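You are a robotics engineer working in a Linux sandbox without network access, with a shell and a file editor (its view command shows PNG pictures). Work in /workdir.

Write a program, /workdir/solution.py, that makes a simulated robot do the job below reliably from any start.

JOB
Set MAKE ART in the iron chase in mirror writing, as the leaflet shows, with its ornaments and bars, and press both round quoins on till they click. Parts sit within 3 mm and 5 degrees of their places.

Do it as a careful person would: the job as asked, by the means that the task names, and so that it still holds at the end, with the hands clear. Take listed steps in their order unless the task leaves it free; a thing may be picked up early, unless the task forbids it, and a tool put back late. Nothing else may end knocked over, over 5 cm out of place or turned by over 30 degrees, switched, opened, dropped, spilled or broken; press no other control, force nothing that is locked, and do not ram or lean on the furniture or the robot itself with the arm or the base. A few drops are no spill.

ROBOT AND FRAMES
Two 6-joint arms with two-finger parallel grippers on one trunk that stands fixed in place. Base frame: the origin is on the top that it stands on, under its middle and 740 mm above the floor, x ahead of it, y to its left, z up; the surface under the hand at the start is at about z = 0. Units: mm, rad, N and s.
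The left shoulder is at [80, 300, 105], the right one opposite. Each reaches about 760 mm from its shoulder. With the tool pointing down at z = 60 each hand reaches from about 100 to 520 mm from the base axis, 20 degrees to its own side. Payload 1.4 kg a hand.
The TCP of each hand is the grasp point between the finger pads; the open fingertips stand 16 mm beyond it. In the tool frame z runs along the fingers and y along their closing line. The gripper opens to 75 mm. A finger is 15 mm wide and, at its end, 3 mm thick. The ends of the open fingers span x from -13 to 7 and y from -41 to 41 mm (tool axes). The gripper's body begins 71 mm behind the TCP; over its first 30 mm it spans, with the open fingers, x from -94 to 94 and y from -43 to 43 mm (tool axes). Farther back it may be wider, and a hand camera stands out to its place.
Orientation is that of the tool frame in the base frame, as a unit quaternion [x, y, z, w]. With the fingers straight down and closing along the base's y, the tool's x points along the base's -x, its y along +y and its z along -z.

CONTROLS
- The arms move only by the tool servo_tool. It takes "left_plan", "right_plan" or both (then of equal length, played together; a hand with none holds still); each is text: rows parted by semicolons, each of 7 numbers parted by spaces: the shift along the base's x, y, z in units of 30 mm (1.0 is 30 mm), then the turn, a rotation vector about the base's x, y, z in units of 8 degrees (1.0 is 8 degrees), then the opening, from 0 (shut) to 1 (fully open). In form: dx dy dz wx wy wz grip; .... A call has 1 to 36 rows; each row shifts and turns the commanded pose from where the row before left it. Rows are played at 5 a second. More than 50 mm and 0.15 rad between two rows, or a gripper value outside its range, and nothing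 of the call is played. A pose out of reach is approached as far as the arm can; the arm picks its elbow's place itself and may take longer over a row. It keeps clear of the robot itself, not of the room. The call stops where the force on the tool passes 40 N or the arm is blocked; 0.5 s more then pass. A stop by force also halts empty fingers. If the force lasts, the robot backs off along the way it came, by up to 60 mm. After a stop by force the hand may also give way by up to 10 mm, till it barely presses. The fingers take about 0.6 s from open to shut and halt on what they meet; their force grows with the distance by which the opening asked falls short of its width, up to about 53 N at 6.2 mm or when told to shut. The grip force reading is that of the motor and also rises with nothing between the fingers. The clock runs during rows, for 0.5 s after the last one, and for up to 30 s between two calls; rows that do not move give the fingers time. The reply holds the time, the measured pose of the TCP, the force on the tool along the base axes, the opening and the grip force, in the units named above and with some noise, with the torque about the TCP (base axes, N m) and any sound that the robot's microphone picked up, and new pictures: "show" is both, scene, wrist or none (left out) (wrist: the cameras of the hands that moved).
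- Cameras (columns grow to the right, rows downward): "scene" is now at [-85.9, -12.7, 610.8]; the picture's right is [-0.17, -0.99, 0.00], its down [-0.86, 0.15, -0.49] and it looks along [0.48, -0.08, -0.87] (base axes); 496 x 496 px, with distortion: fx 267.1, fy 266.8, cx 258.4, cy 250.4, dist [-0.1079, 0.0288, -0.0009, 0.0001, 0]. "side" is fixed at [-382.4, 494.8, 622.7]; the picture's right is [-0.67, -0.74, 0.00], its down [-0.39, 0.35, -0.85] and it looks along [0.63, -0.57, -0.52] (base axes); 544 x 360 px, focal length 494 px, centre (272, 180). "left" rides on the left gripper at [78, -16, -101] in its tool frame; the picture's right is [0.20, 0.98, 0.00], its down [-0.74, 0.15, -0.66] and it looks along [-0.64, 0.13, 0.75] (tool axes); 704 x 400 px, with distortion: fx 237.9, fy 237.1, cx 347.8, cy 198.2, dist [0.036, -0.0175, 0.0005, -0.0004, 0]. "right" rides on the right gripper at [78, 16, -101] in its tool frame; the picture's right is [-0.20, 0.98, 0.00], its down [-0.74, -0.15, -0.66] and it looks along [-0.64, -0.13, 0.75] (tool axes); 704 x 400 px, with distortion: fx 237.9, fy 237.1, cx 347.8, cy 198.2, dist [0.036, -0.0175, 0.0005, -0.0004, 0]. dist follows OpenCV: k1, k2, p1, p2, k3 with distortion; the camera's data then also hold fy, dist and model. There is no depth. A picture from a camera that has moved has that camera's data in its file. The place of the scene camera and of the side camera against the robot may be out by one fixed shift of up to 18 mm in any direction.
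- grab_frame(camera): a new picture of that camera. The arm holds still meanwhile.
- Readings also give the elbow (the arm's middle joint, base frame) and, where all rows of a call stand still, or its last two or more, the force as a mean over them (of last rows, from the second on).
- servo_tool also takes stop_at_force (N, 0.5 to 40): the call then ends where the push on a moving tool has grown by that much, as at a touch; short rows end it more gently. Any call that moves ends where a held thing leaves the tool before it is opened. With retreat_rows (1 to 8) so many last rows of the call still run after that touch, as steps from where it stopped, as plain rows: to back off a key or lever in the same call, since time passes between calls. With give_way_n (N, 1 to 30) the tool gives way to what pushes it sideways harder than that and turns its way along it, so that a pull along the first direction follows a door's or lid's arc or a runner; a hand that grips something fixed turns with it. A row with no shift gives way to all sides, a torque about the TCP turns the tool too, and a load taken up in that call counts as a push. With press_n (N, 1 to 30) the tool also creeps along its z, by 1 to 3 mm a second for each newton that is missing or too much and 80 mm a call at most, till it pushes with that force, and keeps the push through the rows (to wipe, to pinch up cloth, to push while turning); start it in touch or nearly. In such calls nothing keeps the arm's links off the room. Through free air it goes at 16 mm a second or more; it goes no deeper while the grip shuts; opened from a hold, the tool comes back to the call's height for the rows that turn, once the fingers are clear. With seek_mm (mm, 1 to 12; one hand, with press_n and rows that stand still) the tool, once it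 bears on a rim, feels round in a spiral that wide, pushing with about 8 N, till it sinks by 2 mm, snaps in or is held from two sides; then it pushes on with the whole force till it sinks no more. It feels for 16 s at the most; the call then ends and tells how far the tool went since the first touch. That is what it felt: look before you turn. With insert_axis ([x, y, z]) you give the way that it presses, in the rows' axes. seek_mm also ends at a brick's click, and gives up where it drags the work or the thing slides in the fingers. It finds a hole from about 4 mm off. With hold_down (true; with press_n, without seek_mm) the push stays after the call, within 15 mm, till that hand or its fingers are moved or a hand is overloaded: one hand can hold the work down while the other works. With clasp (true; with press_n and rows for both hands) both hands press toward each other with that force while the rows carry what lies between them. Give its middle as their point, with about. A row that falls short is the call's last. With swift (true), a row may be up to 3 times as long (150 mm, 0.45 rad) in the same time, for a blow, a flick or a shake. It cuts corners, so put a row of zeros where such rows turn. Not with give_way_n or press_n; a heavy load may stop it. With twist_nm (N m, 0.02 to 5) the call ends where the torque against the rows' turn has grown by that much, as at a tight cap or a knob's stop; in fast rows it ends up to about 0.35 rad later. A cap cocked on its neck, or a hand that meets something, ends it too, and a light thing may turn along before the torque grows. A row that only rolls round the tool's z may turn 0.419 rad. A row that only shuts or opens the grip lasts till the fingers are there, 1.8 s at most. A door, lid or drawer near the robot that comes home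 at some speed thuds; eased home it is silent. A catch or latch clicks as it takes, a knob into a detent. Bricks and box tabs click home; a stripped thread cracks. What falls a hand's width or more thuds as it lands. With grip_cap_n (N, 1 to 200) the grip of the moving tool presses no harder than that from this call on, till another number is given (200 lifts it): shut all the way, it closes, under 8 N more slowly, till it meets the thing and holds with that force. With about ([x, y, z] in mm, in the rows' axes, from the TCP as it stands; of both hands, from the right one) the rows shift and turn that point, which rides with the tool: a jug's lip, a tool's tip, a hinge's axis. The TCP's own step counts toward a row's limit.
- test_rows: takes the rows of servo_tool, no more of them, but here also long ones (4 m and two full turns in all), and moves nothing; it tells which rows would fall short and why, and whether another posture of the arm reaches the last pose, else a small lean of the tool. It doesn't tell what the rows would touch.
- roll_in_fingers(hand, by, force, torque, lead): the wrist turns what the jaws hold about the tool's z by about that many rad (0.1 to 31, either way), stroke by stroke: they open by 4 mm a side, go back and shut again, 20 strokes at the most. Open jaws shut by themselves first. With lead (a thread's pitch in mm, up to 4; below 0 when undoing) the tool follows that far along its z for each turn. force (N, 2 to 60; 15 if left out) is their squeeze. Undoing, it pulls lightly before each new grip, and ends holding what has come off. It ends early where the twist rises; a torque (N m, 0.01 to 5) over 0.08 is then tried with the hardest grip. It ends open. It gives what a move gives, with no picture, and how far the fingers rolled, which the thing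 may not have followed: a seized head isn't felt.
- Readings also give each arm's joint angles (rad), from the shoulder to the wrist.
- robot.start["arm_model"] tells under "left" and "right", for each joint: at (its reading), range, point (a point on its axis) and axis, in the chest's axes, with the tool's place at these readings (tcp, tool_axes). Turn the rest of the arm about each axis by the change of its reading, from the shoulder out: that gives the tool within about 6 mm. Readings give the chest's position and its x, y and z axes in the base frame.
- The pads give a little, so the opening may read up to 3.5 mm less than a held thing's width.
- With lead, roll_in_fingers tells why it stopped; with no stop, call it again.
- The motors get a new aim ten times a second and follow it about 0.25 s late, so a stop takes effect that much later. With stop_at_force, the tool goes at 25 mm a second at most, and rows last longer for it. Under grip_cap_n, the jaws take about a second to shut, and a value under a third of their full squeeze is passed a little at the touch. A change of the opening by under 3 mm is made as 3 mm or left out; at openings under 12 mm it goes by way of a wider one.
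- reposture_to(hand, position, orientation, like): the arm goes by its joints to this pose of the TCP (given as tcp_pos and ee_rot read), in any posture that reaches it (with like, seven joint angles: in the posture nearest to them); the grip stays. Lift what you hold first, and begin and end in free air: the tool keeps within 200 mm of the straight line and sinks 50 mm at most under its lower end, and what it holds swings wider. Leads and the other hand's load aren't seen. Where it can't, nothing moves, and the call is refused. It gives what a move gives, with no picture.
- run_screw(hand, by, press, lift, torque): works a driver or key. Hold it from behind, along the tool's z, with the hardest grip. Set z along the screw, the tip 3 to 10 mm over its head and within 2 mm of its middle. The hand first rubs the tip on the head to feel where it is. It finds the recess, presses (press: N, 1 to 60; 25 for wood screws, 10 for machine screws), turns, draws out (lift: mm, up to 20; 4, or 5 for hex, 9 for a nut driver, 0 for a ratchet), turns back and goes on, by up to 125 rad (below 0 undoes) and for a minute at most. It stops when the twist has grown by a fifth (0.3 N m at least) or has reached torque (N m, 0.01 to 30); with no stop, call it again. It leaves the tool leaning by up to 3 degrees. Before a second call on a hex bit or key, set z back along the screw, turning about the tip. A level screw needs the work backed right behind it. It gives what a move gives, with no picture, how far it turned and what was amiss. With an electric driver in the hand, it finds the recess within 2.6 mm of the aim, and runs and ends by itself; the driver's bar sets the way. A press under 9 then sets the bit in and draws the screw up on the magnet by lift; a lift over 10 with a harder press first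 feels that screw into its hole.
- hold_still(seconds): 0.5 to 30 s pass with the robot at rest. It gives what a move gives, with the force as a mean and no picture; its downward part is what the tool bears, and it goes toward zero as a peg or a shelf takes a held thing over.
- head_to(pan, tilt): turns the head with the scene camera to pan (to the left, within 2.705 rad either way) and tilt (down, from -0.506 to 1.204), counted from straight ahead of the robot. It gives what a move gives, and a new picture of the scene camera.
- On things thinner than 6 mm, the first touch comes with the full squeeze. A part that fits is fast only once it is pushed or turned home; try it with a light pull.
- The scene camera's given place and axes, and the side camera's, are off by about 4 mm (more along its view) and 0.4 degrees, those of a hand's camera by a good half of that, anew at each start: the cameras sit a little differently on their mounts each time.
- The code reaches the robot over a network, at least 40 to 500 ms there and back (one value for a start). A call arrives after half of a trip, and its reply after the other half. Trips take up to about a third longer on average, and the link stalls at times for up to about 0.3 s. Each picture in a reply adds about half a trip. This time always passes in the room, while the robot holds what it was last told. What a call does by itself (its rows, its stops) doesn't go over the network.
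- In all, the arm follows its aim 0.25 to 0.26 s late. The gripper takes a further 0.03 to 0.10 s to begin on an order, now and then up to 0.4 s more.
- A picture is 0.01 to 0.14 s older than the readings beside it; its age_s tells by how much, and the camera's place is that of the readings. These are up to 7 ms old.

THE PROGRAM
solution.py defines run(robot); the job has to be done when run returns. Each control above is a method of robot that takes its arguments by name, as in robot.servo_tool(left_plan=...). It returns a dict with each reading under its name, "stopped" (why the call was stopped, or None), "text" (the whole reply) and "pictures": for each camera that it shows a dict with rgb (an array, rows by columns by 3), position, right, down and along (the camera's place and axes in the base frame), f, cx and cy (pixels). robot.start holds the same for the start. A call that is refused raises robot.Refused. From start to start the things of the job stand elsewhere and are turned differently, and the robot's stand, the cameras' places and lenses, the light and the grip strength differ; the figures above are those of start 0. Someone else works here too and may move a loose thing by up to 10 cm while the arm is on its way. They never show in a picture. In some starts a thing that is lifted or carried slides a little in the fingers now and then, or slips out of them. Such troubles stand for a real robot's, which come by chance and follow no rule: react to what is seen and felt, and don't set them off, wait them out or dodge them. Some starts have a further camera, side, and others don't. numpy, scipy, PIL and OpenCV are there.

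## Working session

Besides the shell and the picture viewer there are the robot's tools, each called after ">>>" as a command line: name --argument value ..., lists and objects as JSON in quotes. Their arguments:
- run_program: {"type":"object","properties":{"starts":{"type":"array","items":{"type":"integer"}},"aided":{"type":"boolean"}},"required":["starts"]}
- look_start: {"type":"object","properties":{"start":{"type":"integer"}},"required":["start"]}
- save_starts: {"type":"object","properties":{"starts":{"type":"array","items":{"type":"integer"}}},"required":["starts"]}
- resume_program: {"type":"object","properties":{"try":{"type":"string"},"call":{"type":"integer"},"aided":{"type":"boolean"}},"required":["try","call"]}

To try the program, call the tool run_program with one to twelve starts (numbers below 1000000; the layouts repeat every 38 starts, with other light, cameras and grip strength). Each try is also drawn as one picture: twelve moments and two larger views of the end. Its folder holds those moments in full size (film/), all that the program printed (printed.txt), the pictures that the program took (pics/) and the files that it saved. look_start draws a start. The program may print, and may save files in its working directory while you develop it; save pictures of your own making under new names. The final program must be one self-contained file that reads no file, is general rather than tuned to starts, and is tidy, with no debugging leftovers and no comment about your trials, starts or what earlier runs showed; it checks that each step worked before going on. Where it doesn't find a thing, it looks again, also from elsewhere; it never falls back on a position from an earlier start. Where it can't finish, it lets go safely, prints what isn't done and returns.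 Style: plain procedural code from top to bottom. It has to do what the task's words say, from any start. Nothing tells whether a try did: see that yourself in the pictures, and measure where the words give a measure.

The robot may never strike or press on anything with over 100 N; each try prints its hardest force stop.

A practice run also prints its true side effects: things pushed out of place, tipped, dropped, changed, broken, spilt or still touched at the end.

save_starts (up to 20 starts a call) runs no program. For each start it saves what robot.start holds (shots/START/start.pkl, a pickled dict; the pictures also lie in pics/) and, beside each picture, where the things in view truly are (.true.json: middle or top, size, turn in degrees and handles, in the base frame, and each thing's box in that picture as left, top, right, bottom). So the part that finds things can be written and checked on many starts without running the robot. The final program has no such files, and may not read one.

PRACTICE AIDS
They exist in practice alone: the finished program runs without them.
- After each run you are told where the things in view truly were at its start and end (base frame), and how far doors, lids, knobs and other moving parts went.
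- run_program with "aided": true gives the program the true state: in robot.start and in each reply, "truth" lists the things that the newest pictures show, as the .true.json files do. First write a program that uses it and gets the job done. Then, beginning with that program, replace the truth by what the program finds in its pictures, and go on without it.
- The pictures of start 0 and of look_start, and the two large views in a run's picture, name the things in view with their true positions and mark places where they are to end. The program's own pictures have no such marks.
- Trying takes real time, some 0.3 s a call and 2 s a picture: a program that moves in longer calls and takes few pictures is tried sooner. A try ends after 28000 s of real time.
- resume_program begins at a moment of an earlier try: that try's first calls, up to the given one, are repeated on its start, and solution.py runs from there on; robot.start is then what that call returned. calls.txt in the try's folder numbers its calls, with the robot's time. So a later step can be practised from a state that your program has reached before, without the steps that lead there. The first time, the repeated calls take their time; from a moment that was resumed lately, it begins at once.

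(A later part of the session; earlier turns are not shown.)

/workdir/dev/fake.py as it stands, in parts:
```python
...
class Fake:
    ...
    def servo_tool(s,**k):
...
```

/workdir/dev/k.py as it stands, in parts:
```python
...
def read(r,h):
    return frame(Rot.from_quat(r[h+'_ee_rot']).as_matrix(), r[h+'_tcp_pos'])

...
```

>>> run_program --starts '[2024,2025,2026,2027,2028,2029,2030,2031,2032,2033,2034,2035]'

```text
start 2024: the program ran to its end; ended at 1521 s after 898 calls; force stops 0; side effects: none; picture: runs/041_start2024/film.png
truly, at the start (base frame, mm): iron chase middle [403.0, -132.0, 8.0], turned -81.0 degrees; letter m block middle [274.0, 257.0, 12.0], turned 58.0 degrees; letter a block middle [423.0, 60.0, 12.0], turned 121.0 degrees; letter k block middle [258.0, 179.0, 12.0], turned 154.0 degrees; letter e block middle [304.0, 69.0, 12.0], turned 23.0 degrees; diamond ornament block middle [147.0, -63.0, 12.0], turned 67.0 degrees; letter a block middle [261.0, -47.0, 12.0], turned -126.0 degrees; letter r block middle [230.0, -260.0, 12.0], turned 83.0 degrees; letter t block middle [345.0, 139.0, 12.0], turned 108.0 degrees; tree ornament block middle [480.0, 164.0, 12.0], turned -43.0 degrees; long spacing bar middle [305.0, -486.0, 7.0], turned -65.0 degrees; long spacing bar middle [427.0, -328.0, 7.0], turned -33.0 degrees; side bar middle [128.0, -159.0, 7.0], turned 88.0 degrees; round quoin middle [205.0, -103.0, 10.0], turned -94.0 degrees; round quoin middle [407.0, -437.0, 10.0], turned -96.0 degrees; leaflet middle [625.0, -177.0, 133.0], turned -91.0 degrees
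truly, at the end (base frame, mm): iron chase middle [403.0, -132.0, 8.0], turned -81.0 degrees; letter m block middle [462.0, -192.0, 17.0], turned -81.0 degrees; letter a block middle [404.0, -185.0, 17.0], turned -81.0 degrees; letter k block middle [451.0, -123.0, 17.0], turned -81.0 degrees; letter e block middle [446.0, -92.0, 17.0], turned -81.0 degrees; diamond ornament block middle [409.0, -211.0, 17.0], turned -81.0 degrees; letter a block middle [456.0, -156.0, 17.0], turned -81.0 degrees; letter r block middle [399.0, -152.0, 17.0], turned -81.0 degrees; letter t block middle [394.0, -121.0, 17.0], turned -81.0 degrees; tree ornament block middle [390.0, -96.0, 17.0], turned -81.0 degrees; long spacing bar middle [427.0, -149.0, 12.0], turned -81.0 degrees; long spacing bar middle [372.0, -158.0, 12.0], turned 99.0 degrees; side bar middle [409.0, -76.0, 12.0], turned -171.0 degrees; round quoin middle [350.0, -161.0, 15.0], turned -39.0 degrees; round quoin middle [405.0, -55.0, 15.0], turned 61.0 degrees
The form is set and both quoins have clicked.

start 2025: the program ran to its end; ended at 7048 s after 4957 calls; force stops 2, the hardest at 40 N; side effects: none; picture: runs/041_start2025/film.png
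truly, at the start (base frame, mm): iron chase middle [320.0, 36.0, 8.0], turned -135.0 degrees; letter m block middle [348.0, 232.0, 12.0], turned 28.0 degrees; letter a block middle [485.0, 282.0, 12.0], turned 43.0 degrees; letter k block middle [519.0, 227.0, 12.0], turned -11.0 degrees; letter e block middle [553.0, 164.0, 12.0], turned 64.0 degrees; diamond ornament block middle [401.0, 183.0, 12.0], turned 2.0 degrees; letter a block middle [501.0, 377.0, 12.0], turned 65.0 degrees; letter r block middle [258.0, 203.0, 12.0], turned -121.0 degrees; letter t block middle [669.0, 292.0, 12.0], turned 103.0 degrees; tree ornament block middle [615.0, 122.0, 12.0], turned 56.0 degrees; long spacing bar middle [57.0, -75.0, 7.0], turned -112.0 degrees; long spacing bar middle [141.0, -150.0, 7.0], turned -110.0 degrees; side bar middle [221.0, -318.0, 7.0], turned -28.0 degrees; round quoin middle [223.0, -241.0, 10.0], turned 120.0 degrees; round quoin middle [351.0, -104.0, 10.0], turned 33.0 degrees; leaflet middle [525.0, -139.0, 133.0], turned -129.0 degrees
truly, at the end (base frame, mm): iron chase middle [321.0, 36.0, 8.0], turned -135.0 degrees; letter m block middle [308.0, -47.0, 17.0], turned -135.0 degrees; letter a block middle [279.0, 4.0, 17.0], turned -135.0 degrees; letter k block middle [357.0, 3.0, 17.0], turned -135.0 degrees; letter e block middle [379.0, 25.0, 17.0], turned -135.0 degrees; diamond ornament block middle [261.0, -15.0, 17.0], turned -135.0 degrees; letter a block middle [334.0, -21.0, 17.0], turned -135.0 degrees; letter r block middle [303.0, 28.0, 17.0], turned -135.0 degrees; letter t block middle [325.0, 50.0, 17.0], turned -135.0 degrees; tree ornament block middle [342.0, 67.0, 17.0], turned -135.0 degrees; long spacing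 bar middle [284.0, 48.0, 12.0], turned 45.0 degrees; long spacing bar middle [322.0, 7.0, 12.0], turned 45.0 degrees; side bar middle [371.0, 65.0, 12.0], turned -47.0 degrees; round quoin middle [257.0, 53.0, 18.0], turned 125.0 degrees; round quoin middle [384.0, 80.0, 15.0], turned 126.0 degrees; leaflet middle [525.0, -139.0, 133.0], turned -129.0 degrees
Trying again: something lies beside the long bar
Trying again: the quoin slipped out of the fingers
Trying again: lost sight of the quoin
Trying again: the quoin does not go onto its pin
Trying again: the quoin does not go onto its pin
Trying again: the quoin does not go onto its pin
Trying again: the quoin does not go onto its pin
Trying again: the quoin does not go onto its pin
Trying again: the quoin does not go onto its pin
Trying again: the quoin does not go onto its pin
Trying again: the quoin does not go onto its pin
Trying again: lost sight of the quoin
Trying again: the quoin does not go onto its pin
Trying again: the quoin does not go onto its pin
Trying again: the quoin does not go onto its pin
Trying again: the quoin does not go onto its pin
Trying again: the quoin does not go onto its pin
Trying again: the quoin does not go onto its pin
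Trying again: the quoin does not go onto its pin
Trying again: the quoin slipped out of the fingers
Trying again: the quoin does not go onto its pin
Trying again: the quoin does not click
Trying again: the quoin is not in its place
Trying again: lost sight of the quoin
Trying again: lost sight of the quoin
Stopped: too many setbacks
Not done: the quoin of place 14

start 2026: the program ran to its end; ended at 1473 s after 816 calls; force stops 0; side effects: none; picture: runs/041_start2026/film.png
truly, at the start (base frame, mm): iron chase middle [338.0, -131.0, 8.0], turned -94.0 degrees; letter m block middle [369.0, 94.0, 12.0], turned -148.0 degrees; letter a block middle [566.0, 111.0, 12.0], turned 179.0 degrees; letter k block middle [559.0, -5.0, 12.0], turned 36.0 degrees; letter e block middle [195.0, 285.0, 12.0], turned -32.0 degrees; diamond ornament block middle [301.0, 49.0, 12.0], turned 15.0 degrees; letter a block middle [323.0, 172.0, 12.0], turned 179.0 degrees; letter r block middle [250.0, 189.0, 12.0], turned -61.0 degrees; letter t block middle [107.0, 25.0, 12.0], turned 93.0 degrees; tree ornament block middle [480.0, -102.0, 12.0], turned 91.0 degrees; long spacing bar middle [315.0, -345.0, 7.0], turned -161.0 degrees; long spacing bar middle [277.0, -273.0, 7.0], turned 180.0 degrees; side bar middle [137.0, -122.0, 7.0], turned 88.0 degrees; round quoin middle [196.0, -419.0, 10.0], turned -126.0 degrees; round quoin middle [419.0, -394.0, 10.0], turned -122.0 degrees; leaflet middle [644.0, -271.0, 133.0], turned -96.0 degrees
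truly, at the end (base frame, mm): iron chase middle [338.0, -131.0, 8.0], turned -94.0 degrees; letter m block middle [382.0, -203.0, 17.0], turned -94.0 degrees; letter a block middle [327.0, -183.0, 17.0], turned -94.0 degrees; letter k block middle [387.0, -133.0, 17.0], turned -94.0 degrees; letter e block middle [389.0, -102.0, 17.0], turned -94.0 degrees; diamond ornament block middle [326.0, -209.0, 17.0], turned 86.0 degrees; letter a block middle [384.0, -166.0, 17.0], turned -94.0 degrees; letter r block middle [329.0, -150.0, 17.0], turned -94.0 degrees; letter t block middle [331.0, -119.0, 17.0], turned -94.0 degrees; tree ornament block middle [333.0, -94.0, 17.0], turned -94.0 degrees; long spacing bar middle [357.0, -153.0, 12.0], turned -94.0 degrees; long spacing bar middle [301.0, -149.0, 12.0], turned -94.0 degrees; side bar middle [356.0, -77.0, 12.0], turned -5.0 degrees; round quoin middle [280.0, -148.0, 15.0], turned 162.0 degrees; round quoin middle [357.0, -57.0, 15.0], turned -123.0 degrees; leaflet middle [644.0, -271.0, 133.0], turned -96.0 degrees
The form is set and both quoins have clicked.

start 2027: the program ran to its end; ended at 1405 s after 1021 calls; force stops 0; side effects: none; picture: runs/041_start2027/film.png
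truly, at the start (base frame, mm): iron chase middle [184.0, -72.0, 8.0], turned -164.0 degrees; letter m block middle [368.0, 339.0, 12.0], turned -153.0 degrees; letter a block middle [219.0, 295.0, 12.0], turned 109.0 degrees; letter k block middle [509.0, 307.0, 12.0], turned -115.0 degrees; letter e block middle [277.0, 228.0, 12.0], turned 66.0 degrees; diamond ornament block middle [308.0, 126.0, 12.0], turned -141.0 degrees; letter a block middle [220.0, 381.0, 12.0], turned -94.0 degrees; letter r block middle [448.0, 101.0, 12.0], turned -15.0 degrees; letter t block middle [177.0, 123.0, 12.0], turned -12.0 degrees; tree ornament block middle [286.0, 320.0, 12.0], turned 25.0 degrees; long spacing bar middle [403.0, -178.0, 7.0], turned -10.0 degrees; long spacing bar middle [460.0, 10.0, 7.0], turned 155.0 degrees; side bar middle [412.0, -342.0, 7.0], turned 167.0 degrees; round quoin middle [285.0, -261.0, 10.0], turned 111.0 degrees; round quoin middle [461.0, -63.0, 10.0], turned 32.0 degrees; ink tin middle [699.0, 320.0, 28.0], turned 0.0 degrees
truly, at the end (base frame, mm): iron chase middle [184.0, -72.0, 8.0], turned -164.0 degrees; letter m block middle [132.0, -138.0, 17.0], turned -164.0 degrees; letter a block middle [167.0, -128.0, 17.0], turned -164.0 degrees; letter k block middle [200.0, -118.0, 17.0], turned -164.0 degrees; letter e block middle [229.0, -110.0, 17.0], turned -164.0 degrees; diamond ornament block middle [106.0, -87.0, 17.0], turned -164.0 degrees; letter a block middle [132.0, -79.0, 17.0], turned -164.0 degrees; letter r block middle [164.0, -70.0, 17.0], turned -164.0 degrees; letter t block middle [194.0, -62.0, 17.0], turned -164.0 degrees; tree ornament block middle [218.0, -55.0, 17.0], turned -164.0 degrees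; long spacing bar middle [170.0, -98.0, 12.0], turned 16.0 degrees; long spacing bar middle [155.0, -44.0, 12.0], turned -164.0 degrees; side bar middle [241.0, -71.0, 12.0], turned -74.0 degrees; round quoin middle [261.0, -64.0, 15.0], turned -148.0 degrees; round quoin middle [149.0, -23.0, 15.0], turned -1.0 degrees
Trying again: lost sight of the quoin
The form is set and both quoins have clicked.

start 2028: the program ran to its end; ended at 1420 s after 952 calls; force stops 0; side effects: none; picture: runs/041_start2028/film.png
truly, at the start (base frame, mm): iron chase middle [313.0, -203.0, 8.0], turned 10.0 degrees; letter m block middle [469.0, -174.0, 12.0], turned 12.0 degrees; letter a block middle [338.0, -35.0, 12.0], turned 55.0 degrees; letter k block middle [403.0, -22.0, 12.0], turned 93.0 degrees; letter e block middle [142.0, -145.0, 12.0], turned -169.0 degrees; diamond ornament block middle [159.0, -276.0, 12.0], turned -98.0 degrees; letter a block middle [163.0, 203.0, 12.0], turned 110.0 degrees; letter r block middle [509.0, 65.0, 12.0], turned 29.0 degrees; letter t block middle [483.0, 174.0, 12.0], turned 147.0 degrees; tree ornament block middle [112.0, -40.0, 12.0], turned 5.0 degrees; long spacing bar middle [238.0, -395.0, 7.0], turned -118.0 degrees; long spacing bar middle [328.0, -439.0, 7.0], turned -92.0 degrees; side bar middle [410.0, -430.0, 7.0], turned 177.0 degrees; round quoin middle [436.0, -598.0, 10.0], turned 94.0 degrees; round quoin middle [489.0, -339.0, 10.0], turned -134.0 degrees; leaflet middle [654.0, -170.0, 133.0], turned -93.0 degrees
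truly, at the end (base frame, mm): iron chase middle [313.0, -203.0, 8.0], turned 10.0 degrees; letter m block middle [372.0, -142.0, 17.0], turned 10.0 degrees; letter a block middle [336.0, -149.0, 17.0], turned 10.0 degrees; letter k block middle [303.0, -155.0, 17.0], turned 10.0 degrees; letter e block middle [273.0, -160.0, 17.0], turned 10.0 degrees; diamond ornament block middle [392.0, -196.0, 17.0], turned -170.0 degrees; letter a block middle [366.0, -200.0, 17.0], turned 10.0 degrees; letter r block middle [333.0, -206.0, 17.0], turned 10.0 degrees; letter t block middle [303.0, -212.0, 17.0], turned 10.0 degrees; tree ornament block middle [278.0, -216.0, 17.0], turned 10.0 degrees; long spacing bar middle [330.0, -178.0, 12.0], turned -170.0 degrees; long spacing bar middle [340.0, -234.0, 12.0], turned 10.0 degrees; side bar middle [257.0, -198.0, 12.0], turned -81.0 degrees; round quoin middle [343.0, -255.0, 15.0], turned 121.0 degrees; round quoin middle [236.0, -202.0, 15.0], turned 146.0 degrees
The form is set and both quoins have clicked.

start 2029: the program ran to its end; ended at 1348 s after 699 calls; force stops 0; side effects: none; picture: runs/041_start2029/film.png
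truly, at the start (base frame, mm): iron chase middle [423.0, -299.0, 8.0], turned -86.0 degrees; letter m block middle [272.0, -284.0, 12.0], turned -144.0 degrees; letter a block middle [288.0, 10.0, 12.0], turned 151.0 degrees; letter k block middle [114.0, -115.0, 12.0], turned -171.0 degrees; letter e block middle [431.0, -121.0, 12.0], turned -7.0 degrees; diamond ornament block middle [41.0, -157.0, 12.0], turned -38.0 degrees; letter a block middle [202.0, 20.0, 12.0], turned -76.0 degrees; letter r block middle [245.0, -155.0, 12.0], turned -165.0 degrees; letter t block middle [473.0, -53.0, 12.0], turned 147.0 degrees; tree ornament block middle [557.0, -91.0, 12.0], turned -126.0 degrees; long spacing bar middle [224.0, -576.0, 7.0], turned -107.0 degrees; long spacing bar middle [438.0, -578.0, 7.0], turned 107.0 degrees; side bar middle [315.0, -463.0, 7.0], turned -175.0 degrees; round quoin middle [358.0, -572.0, 10.0], turned 141.0 degrees; round quoin middle [183.0, -446.0, 10.0], turned 134.0 degrees; ink tin middle [699.0, 220.0, 28.0], turned 0.0 degrees
truly, at the end (base frame, mm): iron chase middle [423.0, -299.0, 8.0], turned -86.0 degrees; letter m block middle [477.0, -364.0, 17.0], turned -86.0 degrees; letter a block middle [474.0, -327.0, 17.0], turned -86.0 degrees; letter k block middle [471.0, -293.0, 17.0], turned -86.0 degrees; letter e block middle [469.0, -263.0, 17.0], turned -86.0 degrees; diamond ornament block middle [422.0, -378.0, 17.0], turned 94.0 degrees; letter a block middle [420.0, -352.0, 17.0], turned -86.0 degrees; letter r block middle [417.0, -319.0, 17.0], turned -86.0 degrees; letter t block middle [415.0, -288.0, 17.0], turned -86.0 degrees; tree ornament block middle [413.0, -263.0, 17.0], turned -86.0 degrees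; long spacing bar middle [445.0, -318.0, 12.0], turned -86.0 degrees; long spacing bar middle [389.0, -322.0, 12.0], turned 94.0 degrees; side bar middle [433.0, -243.0, 12.0], turned -177.0 degrees; round quoin middle [368.0, -324.0, 15.0], turned 97.0 degrees; round quoin middle [431.0, -223.0, 15.0], turned 175.0 degrees; leaflet middle [654.0, -345.0, 133.0], turned -88.0 degrees
The form is set and both quoins have clicked.

start 2030: the program ran to its end; ended at 1529 s after 825 calls; force stops 0; side effects: none; picture: runs/041_start2030/film.png
truly, at the start (base frame, mm): iron chase middle [356.0, -5.0, 8.0], turned 5.0 degrees; letter m block middle [160.0, -47.0, 12.0], turned 50.0 degrees; letter a block middle [347.0, 273.0, 12.0], turned 98.0 degrees; letter k block middle [221.0, 124.0, 12.0], turned -171.0 degrees; letter e block middle [502.0, 155.0, 12.0], turned 87.0 degrees; diamond ornament block middle [441.0, 314.0, 12.0], turned 175.0 degrees; letter a block middle [471.0, 252.0, 12.0], turned -161.0 degrees; letter r block middle [151.0, -124.0, 12.0], turned 79.0 degrees; letter t block middle [406.0, 179.0, 12.0], turned 172.0 degrees; tree ornament block middle [184.0, 61.0, 12.0], turned 175.0 degrees; long spacing bar middle [237.0, -295.0, 7.0], turned -83.0 degrees; long spacing bar middle [461.0, -234.0, 7.0], turned -162.0 degrees; side bar middle [496.0, -398.0, 7.0], turned 121.0 degrees; round quoin middle [322.0, -172.0, 10.0], turned -77.0 degrees; round quoin middle [484.0, -145.0, 10.0], turned 7.0 degrees; ink tin middle [699.0, 320.0, 28.0], turned 0.0 degrees
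truly, at the end (base frame, mm): iron chase middle [356.0, -5.0, 8.0], turned 5.0 degrees; letter m block middle [420.0, 50.0, 17.0], turned 5.0 degrees; letter a block middle [383.0, 46.0, 17.0], turned 5.0 degrees; letter k block middle [349.0, 43.0, 17.0], turned 5.0 degrees; letter e block middle [319.0, 40.0, 17.0], turned 5.0 degrees; diamond ornament block middle [435.0, -5.0, 17.0], turned -175.0 degrees; letter a block middle [408.0, -8.0, 17.0], turned 5.0 degrees; letter r block middle [375.0, -11.0, 17.0], turned 5.0 degrees; letter t block middle [344.0, -13.0, 17.0], turned 5.0 degrees; tree ornament block middle [320.0, -16.0, 17.0], turned 5.0 degrees; long spacing bar middle [374.0, 17.0, 12.0], turned -175.0 degrees; long spacing bar middle [379.0, -38.0, 12.0], turned -175.0 degrees; side bar middle [299.0, 4.0, 12.0], turned -86.0 degrees; round quoin middle [279.0, 2.0, 15.0], turned -82.0 degrees; round quoin middle [381.0, -60.0, 15.0], turned 85.0 degrees
The form is set and both quoins have clicked.

start 2031: the program ran to its end; ended at 1334 s after 715 calls; force stops 0; side effects: none; picture: runs/041_start2031/film.png
truly, at the start (base frame, mm): iron chase middle [365.0, -277.0, 8.0], turned 100.0 degrees; letter m block middle [123.0, -112.0, 12.0], turned -177.0 degrees; letter a block middle [474.0, -78.0, 12.0], turned -113.0 degrees; letter k block middle [335.0, -534.0, 12.0], turned 163.0 degrees; letter e block middle [305.0, -71.0, 12.0], turned 157.0 degrees; diamond ornament block middle [202.0, -308.0, 12.0], turned 16.0 degrees; letter a block middle [172.0, -43.0, 12.0], turned 0.0 degrees; letter r block middle [145.0, -417.0, 12.0], turned -169.0 degrees; letter t block middle [299.0, 57.0, 12.0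], turned -133.0 degrees; tree ornament block middle [216.0, 47.0, 12.0], turned -86.0 degrees; long spacing bar middle [226.0, -473.0, 7.0], turned -57.0 degrees; long spacing bar middle [385.0, -711.0, 7.0], turned 5.0 degrees; side bar middle [432.0, -594.0, 7.0], turned -151.0 degrees; round quoin middle [345.0, -475.0, 10.0], turned 59.0 degrees; round quoin middle [505.0, -472.0, 10.0], turned -97.0 degrees; ink tin middle [699.0, 220.0, 28.0], turned 0.0 degrees
truly, at the end (base frame, mm): iron chase middle [365.0, -277.0, 8.0], turned 100.0 degrees; letter m block middle [304.0, -218.0, 17.0], turned 100.0 degrees; letter a block middle [363.0, -224.0, 17.0], turned 100.0 degrees; letter k block middle [317.0, -287.0, 17.0], turned 100.0 degrees; letter e block middle [322.0, -317.0, 17.0], turned 100.0 degrees; diamond ornament block middle [358.0, -198.0, 17.0], turned 100.0 degrees; letter a block middle [311.0, -254.0, 17.0], turned 100.0 degrees; letter r block middle [368.0, -257.0, 17.0], turned 100.0 degrees; letter t block middle [374.0, -287.0, 17.0], turned 100.0 degrees; tree ornament block middle [378.0, -313.0, 17.0], turned 100.0 degrees; long spacing bar middle [340.0, -260.0, 12.0], turned 100.0 degrees; long spacing bar middle [396.0, -250.0, 12.0], turned -80.0 degrees; side bar middle [360.0, -333.0, 12.0], turned -170.0 degrees; round quoin middle [364.0, -354.0, 15.0], turned -80.0 degrees; round quoin middle [417.0, -247.0, 15.0], turned -77.0 degrees; leaflet middle [651.0, -355.0, 133.0], turned -90.0 degrees
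The form is set and both quoins have clicked.

start 2032: the program ran to its end; ended at 1423 s after 741 calls; force stops 0; side effects: none; picture: runs/041_start2032/film.png
truly, at the start (base frame, mm): iron chase middle [349.0, -40.0, 8.0], turned -90.0 degrees; letter m block middle [249.0, 193.0, 12.0], turned -111.0 degrees; letter a block middle [301.0, 291.0, 12.0], turned -100.0 degrees; letter k block middle [99.0, 7.0, 12.0], turned -178.0 degrees; letter e block middle [200.0, -29.0, 12.0], turned -53.0 degrees; diamond ornament block middle [447.0, 315.0, 12.0], turned 152.0 degrees; letter a block middle [234.0, 336.0, 12.0], turned 106.0 degrees; letter r block middle [371.0, 245.0, 12.0], turned 44.0 degrees; letter t block middle [498.0, 200.0, 12.0], turned -178.0 degrees; tree ornament block middle [393.0, 128.0, 12.0], turned -25.0 degrees; long spacing bar middle [221.0, -194.0, 7.0], turned -82.0 degrees; long spacing bar middle [313.0, -255.0, 7.0], turned 67.0 degrees; side bar middle [422.0, -310.0, 7.0], turned -42.0 degrees; round quoin middle [481.0, 25.0, 10.0], turned -76.0 degrees; round quoin middle [442.0, -392.0, 10.0], turned -94.0 degrees; ink tin middle [699.0, 320.0, 28.0], turned 0.0 degrees
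truly, at the end (base frame, mm): iron chase middle [349.0, -40.0, 8.0], turned -90.0 degrees; letter m block middle [398.0, -109.0, 17.0], turned -90.0 degrees; letter a block middle [398.0, -72.0, 17.0], turned -90.0 degrees; letter k block middle [398.0, -38.0, 17.0], turned -90.0 degrees; letter e block middle [398.0, -7.0, 17.0], turned -90.0 degrees; diamond ornament block middle [342.0, -119.0, 17.0], turned 90.0 degrees; letter a block middle [342.0, -92.0, 17.0], turned -90.0 degrees; letter r block middle [342.0, -59.0, 17.0], turned -90.0 degrees; letter t block middle [342.0, -28.0, 17.0], turned -90.0 degrees; tree ornament block middle [342.0, -3.0, 17.0], turned -90.0 degrees; long spacing bar middle [314.0, -61.0, 12.0], turned -90.0 degrees; long spacing bar middle [370.0, -61.0, 12.0], turned 90.0 degrees; side bar middle [363.0, 14.0, 12.0], turned 0.0 degrees; round quoin middle [292.0, -60.0, 15.0], turned -66.0 degrees; round quoin middle [363.0, 35.0, 15.0], turned -63.0 degrees
The form is set and both quoins have clicked.

start 2033: the program ran to its end; ended at 1571 s after 854 calls; force stops 0; side effects: none; picture: runs/041_start2033/film.png
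truly, at the start (base frame, mm): iron chase middle [352.0, -188.0, 8.0], turned -54.0 degrees; letter m block middle [193.0, -27.0, 12.0], turned 3.0 degrees; letter a block middle [76.0, -108.0, 12.0], turned 81.0 degrees; letter k block middle [275.0, 77.0, 12.0], turned -82.0 degrees; letter e block middle [492.0, -15.0, 12.0], turned 27.0 degrees; diamond ornament block middle [117.0, -58.0, 12.0], turned -140.0 degrees; letter a block middle [146.0, 156.0, 12.0], turned 99.0 degrees; letter r block middle [309.0, -2.0, 12.0], turned -50.0 degrees; letter t block middle [411.0, 15.0, 12.0], turned 32.0 degrees; tree ornament block middle [445.0, 179.0, 12.0], turned 149.0 degrees; long spacing bar middle [450.0, -446.0, 7.0], turned -6.0 degrees; long spacing bar middle [615.0, -409.0, 7.0], turned 152.0 degrees; side bar middle [532.0, -170.0, 7.0], turned 142.0 degrees; round quoin middle [640.0, -262.0, 10.0], turned 63.0 degrees; round quoin middle [563.0, -304.0, 10.0], turned -70.0 degrees; ink tin middle [409.0, 367.0, 28.0], turned 45.0 degrees
truly, at the end (base frame, mm): iron chase middle [352.0, -188.0, 8.0], turned -54.0 degrees; letter m block middle [432.0, -215.0, 17.0], turned -54.0 degrees; letter a block middle [410.0, -185.0, 17.0], turned -54.0 degrees; letter k block middle [391.0, -158.0, 17.0], turned -54.0 degrees; letter e block middle [373.0, -133.0, 17.0], turned -54.0 degrees; diamond ornament block middle [393.0, -256.0, 17.0], turned 126.0 degrees; letter a block middle [377.0, -234.0, 17.0], turned -54.0 degrees; letter r block middle [358.0, -208.0, 17.0], turned -54.0 degrees; letter t block middle [340.0, -182.0, 17.0], turned -54.0 degrees; tree ornament block middle [325.0, -162.0, 17.0], turned -54.0 degrees; long spacing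 bar middle [381.0, -192.0, 12.0], turned -54.0 degrees; long spacing bar middle [336.0, -225.0, 12.0], turned 126.0 degrees; side bar middle [332.0, -135.0, 12.0], turned -145.0 degrees; round quoin middle [318.0, -238.0, 15.0], turned 111.0 degrees; round quoin middle [320.0, -118.0, 15.0], turned -90.0 degrees; ink tin middle [268.0, 508.0, 28.0], turned 45.0 degrees
Trying again: lost sight of the tree
The form is set and both quoins have clicked.

start 2034: the simulator could not run this start; take another

start 2035: the program ran to its end; ended at 1421 s after 1078 calls; force stops 0; side effects: none; picture: runs/041_start2035/film.png
truly, at the start (base frame, mm): iron chase middle [274.0, 246.0, 8.0], turned -91.0 degrees; letter m block middle [245.0, 413.0, 12.0], turned -114.0 degrees; letter a block middle [427.0, 467.0, 12.0], turned -44.0 degrees; letter k block middle [255.0, 486.0, 12.0], turned 36.0 degrees; letter e block middle [146.0, 373.0, 12.0], turned 65.0 degrees; diamond ornament block middle [394.0, 602.0, 12.0], turned 126.0 degrees; letter a block middle [330.0, 572.0, 12.0], turned 130.0 degrees; letter r block middle [359.0, 451.0, 12.0], turned 141.0 degrees; letter t block middle [205.0, 561.0, 12.0], turned -177.0 degrees; tree ornament block middle [32.0, 466.0, 12.0], turned -116.0 degrees; long spacing bar middle [196.0, 30.0, 7.0], turned -78.0 degrees; long spacing bar middle [417.0, 103.0, 7.0], turned 121.0 degrees; side bar middle [313.0, -36.0, 7.0], turned -176.0 degrees; round quoin middle [420.0, 294.0, 10.0], turned -130.0 degrees; round quoin middle [366.0, -100.0, 10.0], turned -146.0 degrees
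truly, at the end (base frame, mm): iron chase middle [274.0, 246.0, 8.0], turned -91.0 degrees; letter m block middle [321.0, 176.0, 17.0], turned -91.0 degrees; letter a block middle [266.0, 194.0, 17.0], turned -91.0 degrees; letter k block middle [323.0, 247.0, 17.0], turned -91.0 degrees; letter e block middle [324.0, 278.0, 17.0], turned -91.0 degrees; diamond ornament block middle [265.0, 167.0, 17.0], turned 89.0 degrees; letter a block middle [322.0, 213.0, 17.0], turned -91.0 degrees; letter r block middle [267.0, 227.0, 17.0], turned -91.0 degrees; letter t block middle [267.0, 258.0, 17.0], turned -91.0 degrees; tree ornament block middle [268.0, 283.0, 17.0], turned -91.0 degrees; long spacing bar middle [239.0, 227.0, 12.0], turned -91.0 degrees; long spacing bar middle [294.0, 225.0, 12.0], turned 89.0 degrees; side bar middle [290.0, 301.0, 12.0], turned 178.0 degrees; round quoin middle [290.0, 321.0, 15.0], turned -125.0 degrees; round quoin middle [217.0, 227.0, 15.0], turned -105.0 degrees; leaflet middle [589.0, 253.0, 133.0], turned -88.0 degrees
Trying again: lost sight of the long bar
The form is set and both quoins have clicked.
```

View /workdir/runs/041_start2025/film.png

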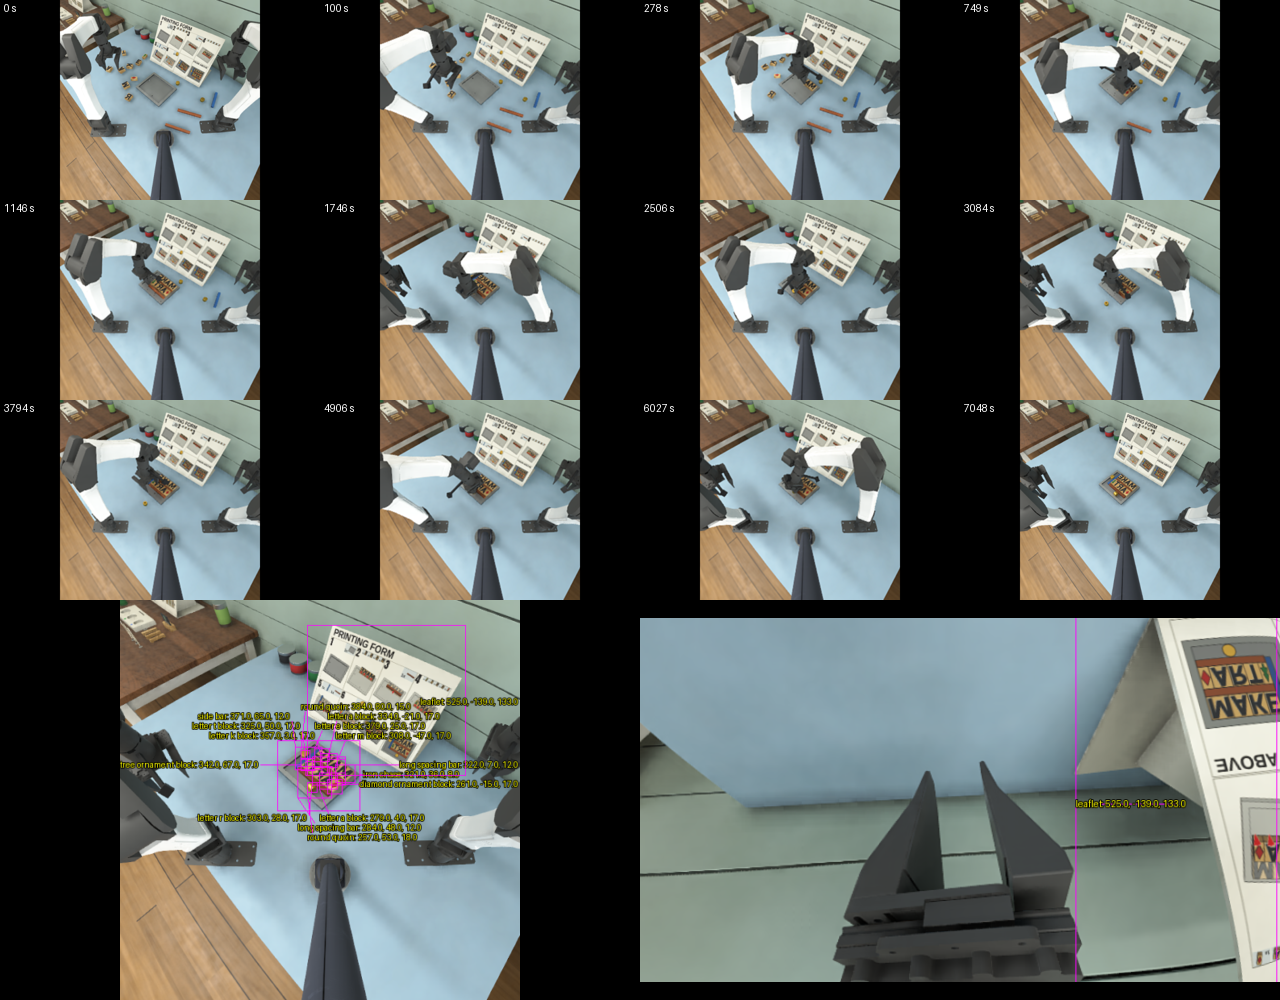

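```bash
cd /workdir/runs/041_start2025; ls | head; ls pics | wc -l; wc -l calls.txt; sed -n 1,3p calls.txt | cut -c1-200; awk 'NR%150==0' calls.txt | cut -c1-100
```

```text
calls.txt
film
film.png
pics
printed.txt
solution.py
2524
4957 calls.txt
1 0.8 s test_rows
2 0.9 s test_rows
3 4.3 s servo_tool
150 280.5 s servo_tool
300 579.9 s servo_tool
450 857.3 s servo_tool
600 1140.6 s servo_tool
750 1381.1 s test_rows
900 1586.0 s servo_tool
1050 1789.9 s servo_tool
1200 1988.8 s servo_tool
1350 2187.1 s servo_tool
1500 2382.7 s servo_tool
1650 2596.2 s servo_tool
1800 2792.2 s servo_tool
1950 2988.6 s servo_tool
2100 3184.8 s servo_tool
2250 3382.7 s test_rows
2400 3583.3 s servo_tool
2550 3791.3 s servo_tool
2700 3992.9 s servo_tool
2850 4200.5 s servo_tool
3000 4396.4 s servo_tool
3150 4599.1 s servo_tool
3300 4799.9 s servo_tool
3450 5007.7 s servo_tool
3600 5207.0 s test_rows
3750 5418.8 s servo_tool
3900 5615.7 s test_rows
4050 5822.7 s servo_tool
4200 6017.5 s servo_tool
4350 6213.8 s servo_tool
4500 6412.1 s servo_tool
4650 6605.9 s servo_tool
4800 6799.4 s servo_tool
4950 7029.2 s servo_tool
```

```bash
cd /workdir; cat > dev/sheet.py <<'E'
import sys,glob,os,cv2,numpy as np
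run=sys.argv[1]; F=sorted([f for f in glob.glob(f'/workdir/runs/{run}/pics/*.png')],key=lambda f:int(os.path.basename(f).split('_')[0]))
a,b,st=map(int,sys.argv[2:5]); crop=list(map(int,sys.argv[5].split(','))) if len(sys.argv)>5 else None
s=float(sys.argv[6]) if len(sys.argv)>6 else .5; cols=int(sys.argv[7]) if len(sys.argv)>7 else 4
G=[f for f in F if a<=int(os.path.basename(f).split('_')[0])<=b and 'scene' not in f and 'side' not in f][::st]
ims=[]
for f in G:
    im=cv2.imread(f)
    if crop: im=im[crop[1]:crop[3],crop[0]:crop[2]]
    im=cv2.resize(im,None,fx=s,fy=s,interpolation=cv2.INTER_CUBIC if s>1 else cv2.INTER_AREA)
    ims.append(cv2.putText(im,os.path.basename(f)[:-4],(3,14),0,.5,(0,0,255),1))
while len(ims)%cols: ims.append(ims[0]*0)
cv2.imwrite('/workdir/v/a.png',np.vstack([np.hstack(ims[i:i+cols]) for i in range(0,len(ims),cols)])); print(len(G))
E
ls runs/041_start2025/pics | grep png | sort -n | sed -n '1,6p;150,260p' | tr '\n' ' '; ls runs/041_start2025/pics | sort -n | tail -2; cat runs/041_start2025/pics/$(ls runs/041_start2025/pics | grep json | sort -n | sed -n 200p)
```

```text
000_left.png 000_right.png 000_scene.png 000_side.png 006_left.png 011_right.png 817_right.png 824_right.png 834_right.png 839_right.png 842_right.png 845_right.png 848_right.png 850_right.png 852_right.png 854_right.png 859_right.png 862_right.png 864_right.png 866_right.png 868_right.png 872_right.png 874_right.png 876_right.png 878_right.png 880_right.png 882_right.png 884_right.png 886_right.png 888_right.png 890_right.png 893_right.png 899_right.png 903_right.png 906_right.png 908_right.png 910_right.png 913_right.png 917_right.png 920_right.png 922_right.png 924_right.png 926_right.png 929_right.png 932_right.png 934_right.png 936_right.png 938_right.png 941_right.png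 944_right.png 946_right.png 948_right.png 950_right.png 953_right.png 956_right.png 958_right.png 960_right.png 962_right.png 964_right.png 968_right.png 971_right.png 973_right.png 975_right.png 977_right.png 982_right.png 986_right.png 988_right.png 994_right.png 1004_right.png 1008_right.png 1011_right.png 1019_right.png 1026_right.png 1042_right.png 1046_right.png 1050_right.png 1053_right.png 1056_right.png 1058_right.png 1060_right.png 1062_right.png 1066_right.png 1068_right.png 1070_right.png 1074_right.png 1080_right.png 1083_right.png 1086_right.png 1091_right.png 1093_right.png 1096_right.png 1101_right.png 1105_right.png 1107_right.png 1109_right.png 1112_right.png 1117_right.png 1122_right.png 1127_right.png 1130_right.png 1132_right.png 1136_right.png 1140_right.png 1142_right.png 1144_right.png 1148_right.png 1154_right.png 1158_right.png 1163_right.png 1167_right.png 1169_right.png 1173_right.png 1178_right.png 1183_right.png 1186_right.png 1188_right.png 1190_right.png 5042_right.json
5042_right.png
{"position": [205.7, 136.1, 153.9], "right": [0.8103, 0.5838, 0.0514], "down": [0.4463, -0.6715, 0.5915], "along": [0.3798, -0.4563, -0.8047], "f": 237.9, "cx": 347.8, "cy": 198.2, "fy": 237.1, "dist": [0.036, -0.0175, 0.0005, -0.0004, 0], "model": "radial", "age_s": 0.046}
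```

```bash
cd /workdir; python3 dev/sheet.py 041_start2025 720 866 1 190,40,510,300 0.75 5
```

```text
31
```

View /workdir/v/a.png

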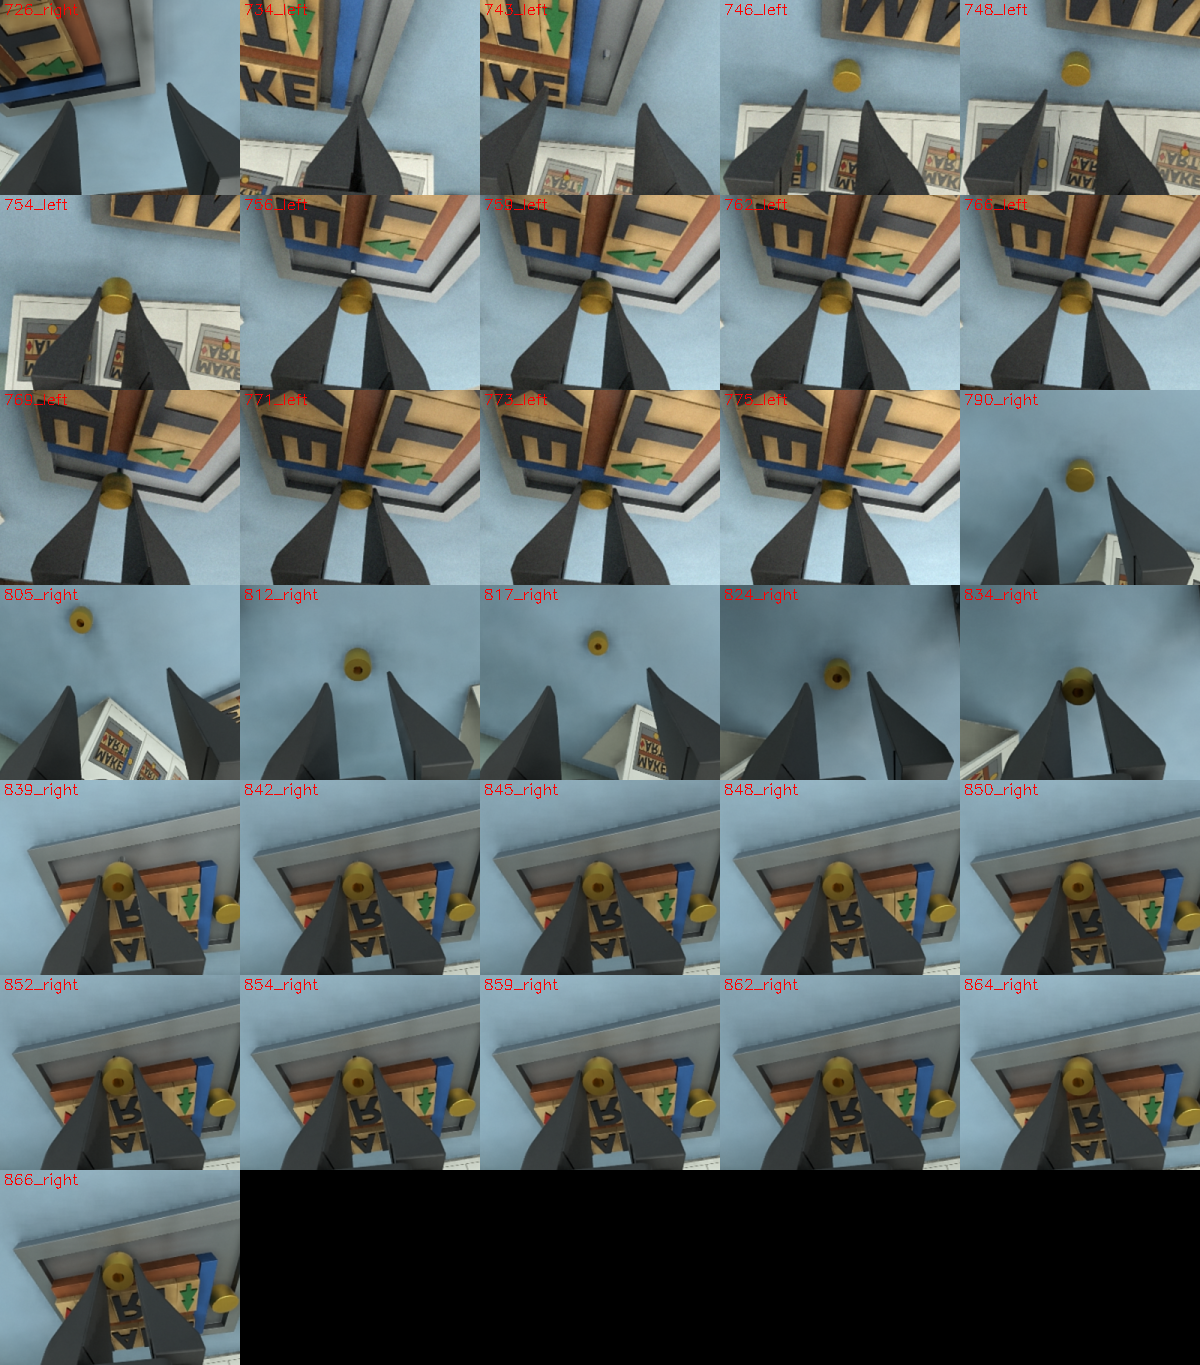

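```bash
cd /workdir; cat > dev/slips.py <<'E'
exec(open('/workdir/dev/lib.py').read())
for d in sorted(glob.glob('runs/0*')):
    try: txt=open(d+'/printed.txt').read()
    except Exception: continue
    S=re.findall(r'the ([\w ]+?) slipped',txt)
    tilted=set()
    if os.path.exists(d+'/truths.pkl'):
        try:
            for call,pics,truth in pickle.load(open(d+'/truths.pkl','rb')):
                for t in truth:
                    if t['tilt']>60 and 'leaflet' not in t['name']: tilted.add((t['name'],int(t['tilt'])//30*30))
        except Exception: pass
    if S or tilted: print(d[5:],S,tilted)
print(len(glob.glob('runs/03[0-7]*'))+len(glob.glob('runs/041*')))
E
python3 dev/slips.py; sed -n 776,800p runs/041_start2025/calls.txt | tr '\n' ';'; python3 dev/sheet.py 041_start2025 790 834 1 0,0,704,400 0.6 3
```

```text
034_start20 [] {('round quoin', 90)}
037_start2019 ['M', 'quoin'] set()
037_start2021 ['quoin'] set()
038_start4 [] {('round quoin', 60)}
041_start2025 ['quoin', 'quoin'] set()
94
776 1412.3 s servo_tool;777 1413.1 s servo_tool;778 1413.3 s test_rows;779 1413.4 s test_rows;780 1418.8 s servo_tool;781 1419.6 s servo_tool;782 1421.6 s servo_tool;783 1422.8 s servo_tool;784 1423.6 s servo_tool;785 1425.2 s servo_tool;786 1426.3 s servo_tool;787 1427.2 s servo_tool;788 1428.7 s servo_tool;789 1429.9 s servo_tool;790 1430.7 s servo_tool;791 1433.2 s servo_tool;792 1434.0 s servo_tool;793 1436.2 s servo_tool;794 1437.0 s servo_tool;795 1438.3 s servo_tool;796 1439.1 s servo_tool;797 1440.7 s servo_tool;798 1442.1 s servo_tool;799 1443.5 s servo_tool;800 1444.7 s servo_tool;6
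```

View /workdir/v/a.png

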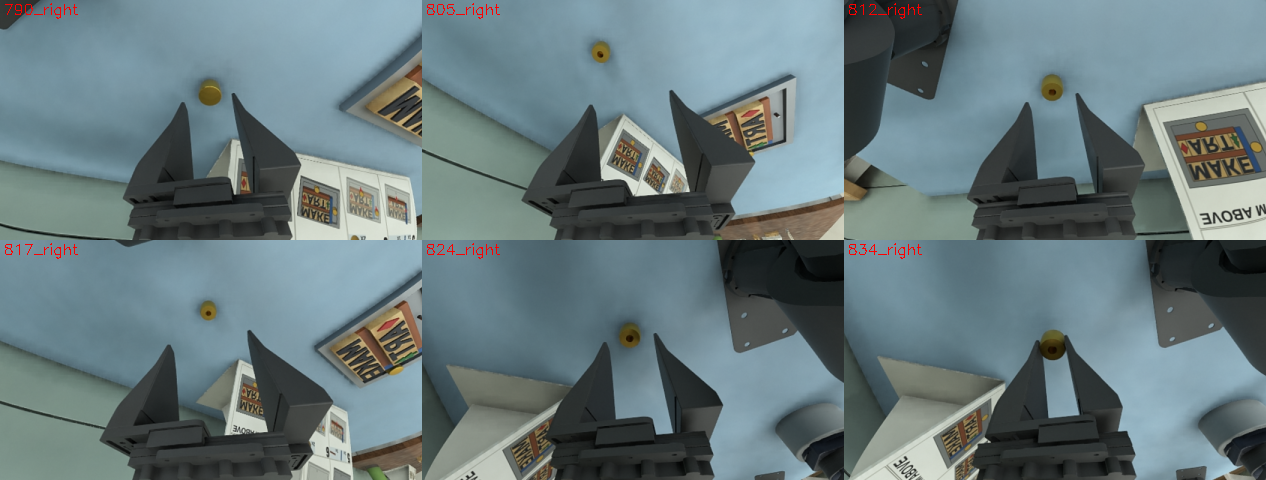

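```bash
cd /workdir; grep -l "slipped" runs/*/trace.txt | tr '\n' ' '; cat > solution.py <<'E'
import numpy as np
def run(robot):
    def show(r):
        print(r['t'], r['right_tcp_pos'], r['right_ee_rot'], r['right_opening'], r['right_grip_force'], [(t['centre'], t['tilt']) for t in r.get('truth', []) if 'quoin' in t['name']], r['text'].split('heard')[1:][:1])
    show(robot.start)
    g = robot.start['right_opening'] / 75
    show(robot.servo_tool(right_plan='0 0 0 0 0 0 %f' % g, show='wrist'))
    show(robot.servo_tool(right_plan='; '.join(['0 0 0 0 0 0 0'] * 4), show='wrist'))
    for k in range(8):
        show(robot.servo_tool(right_plan='0 0 .2 0 0 0 0; 0 0 0 0 0 0 0', show='wrist'))
E
```

```text
(no output)
```

>>> resume_program --try "041_start2025" --call 796 --aided true

```text
start 2025: the program ran to its end; ended at 1451 s after 10 calls; force stops 0; side effects: none; picture: runs/042_start2025/film.png
truly, at the start (base frame, mm): iron chase middle [320.0, 36.0, 8.0], turned -135.0 degrees; letter m block middle [348.0, 232.0, 12.0], turned 28.0 degrees; letter a block middle [485.0, 282.0, 12.0], turned 43.0 degrees; letter k block middle [519.0, 227.0, 12.0], turned -11.0 degrees; letter e block middle [553.0, 164.0, 12.0], turned 64.0 degrees; diamond ornament block middle [401.0, 183.0, 12.0], turned 2.0 degrees; letter a block middle [501.0, 377.0, 12.0], turned 65.0 degrees; letter r block middle [258.0, 203.0, 12.0], turned -121.0 degrees; letter t block middle [669.0, 292.0, 12.0], turned 103.0 degrees; tree ornament block middle [615.0, 122.0, 12.0], turned 56.0 degrees; long spacing bar middle [57.0, -75.0, 7.0], turned -112.0 degrees; long spacing bar middle [141.0, -150.0, 7.0], turned -110.0 degrees; side bar middle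 [221.0, -318.0, 7.0], turned -28.0 degrees; round quoin middle [223.0, -241.0, 10.0], turned 120.0 degrees; round quoin middle [351.0, -104.0, 10.0], turned 33.0 degrees; leaflet middle [525.0, -139.0, 133.0], turned -129.0 degrees
truly, at the end (base frame, mm): iron chase middle [321.0, 36.0, 8.0], turned -135.0 degrees; letter m block middle [307.0, -47.0, 17.0], turned -135.0 degrees; letter a block middle [279.0, 4.0, 17.0], turned -135.0 degrees; letter k block middle [357.0, 3.0, 17.0], turned -135.0 degrees; letter e block middle [378.0, 25.0, 17.0], turned -135.0 degrees; diamond ornament block middle [260.0, -15.0, 17.0], turned -135.0 degrees; letter a block middle [333.0, -21.0, 17.0], turned -135.0 degrees; letter r block middle [302.0, 28.0, 17.0], turned -135.0 degrees; letter t block middle [324.0, 50.0, 17.0], turned -135.0 degrees; tree ornament block middle [341.0, 67.0, 17.0], turned -135.0 degrees; long spacing bar middle [281.0, 46.0, 12.0], turned 45.0 degrees; long spacing bar middle [321.0, 7.0, 12.0], turned 45.0 degrees; side bar middle [370.0, 65.0, 12.0], turned -46.0 degrees; round quoin middle [273.0, 70.0, 20.0], turned 105.0 degrees; round quoin middle [384.0, 80.0, 15.0], turned 126.0 degrees; leaflet middle [525.0, -139.0, 133.0], turned -129.0 degrees
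1439.1 [255.2, 80.2, 57.6] [0.364, 0.929, 0.058, -0.011] 24.6 56.3 [([267.0, 64.0, 35.0], 171), ([384.0, 80.0, 15.0], 0)] []
1440.6 [255.0, 79.9, 57.6] [0.363, 0.93, 0.058, -0.011] 24.6 0.3 [([274.0, 68.0, 21.0], 134), ([384.0, 80.0, 15.0], 0)] []
1442.2 [256.4, 83.5, 61.2] [0.364, 0.929, 0.068, -0.012] 0.0 42.9 [([273.0, 70.0, 20.0], 143), ([384.0, 80.0, 15.0], 0)] []
1443.3 [253.7, 78.9, 61.7] [0.365, 0.929, 0.057, -0.014] 0.0 42.6 [([273.0, 70.0, 20.0], 143), ([384.0, 80.0, 15.0], 0)] []
1444.3 [253.5, 79.5, 66.3] [0.364, 0.93, 0.056, -0.014] 0.0 42.9 [([273.0, 70.0, 20.0], 143), ([384.0, 80.0, 15.0], 0)] []
1445.3 [253.6, 78.8, 71.3] [0.365, 0.929, 0.054, -0.014] 0.0 42.6 [([273.0, 70.0, 20.0], 143), ([384.0, 80.0, 15.0], 0)] []
1446.4 [253.7, 79.8, 77.0] [0.364, 0.93, 0.055, -0.014] 0.0 43.7 [([273.0, 70.0, 20.0], 143), ([384.0, 80.0, 15.0], 0)] []
1447.4 [253.6, 79.7, 82.8] [0.364, 0.93, 0.054, -0.015] 0.0 43.4 [([273.0, 70.0, 20.0], 143), ([384.0, 80.0, 15.0], 0)] []
1448.4 [253.9, 80.0, 88.2] [0.364, 0.93, 0.054, -0.014] 0.0 43.1 [([273.0, 70.0, 20.0], 143), ([384.0, 80.0, 15.0], 0)] []
1449.5 [254.0, 80.9, 95.7] [0.363, 0.93, 0.055, -0.014] 0.0 43.2 [([273.0, 70.0, 20.0], 143), ([384.0, 80.0, 15.0], 0)] []
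1450.5 [254.3, 80.4, 100.4] [0.364, 0.93, 0.054, -0.014] 0.0 43.6 [([273.0, 70.0, 20.0], 143), ([384.0, 80.0, 15.0], 0)] []
```

```bash
cd /workdir; sed -n 728,765p runs/041_start2025/calls.txt | awk '{printf "%s %.1f %s; ", $1, $2-p, substr($4,1,4); p=$2}'
```

```text
728 1357.0 test; 729 1.6 serv; 730 0.1 test; 731 0.1 test; 732 3.0 serv; 733 0.8 serv; 734 0.2 test; 735 1.6 serv; 736 0.1 test; 737 2.4 serv; 738 0.1 test; 739 1.6 serv; 740 1.6 serv; 741 0.0 test; 742 2.2 serv; 743 0.8 serv; 744 1.8 serv; 745 0.1 test; 746 0.1 test; 747 2.6 serv; 748 0.8 serv; 749 2.4 test; 750 0.1 test; 751 1.6 serv; 752 0.1 test; 753 0.1 test; 754 3.6 serv; 755 0.8 serv; 756 1.7 serv; 757 0.2 test; 758 0.0 test; 759 3.0 serv; 760 0.8 serv; 761 2.3 test; 762 0.1 test; 763 1.6 serv; 764 0.2 test; 765 0.0 test; 
```

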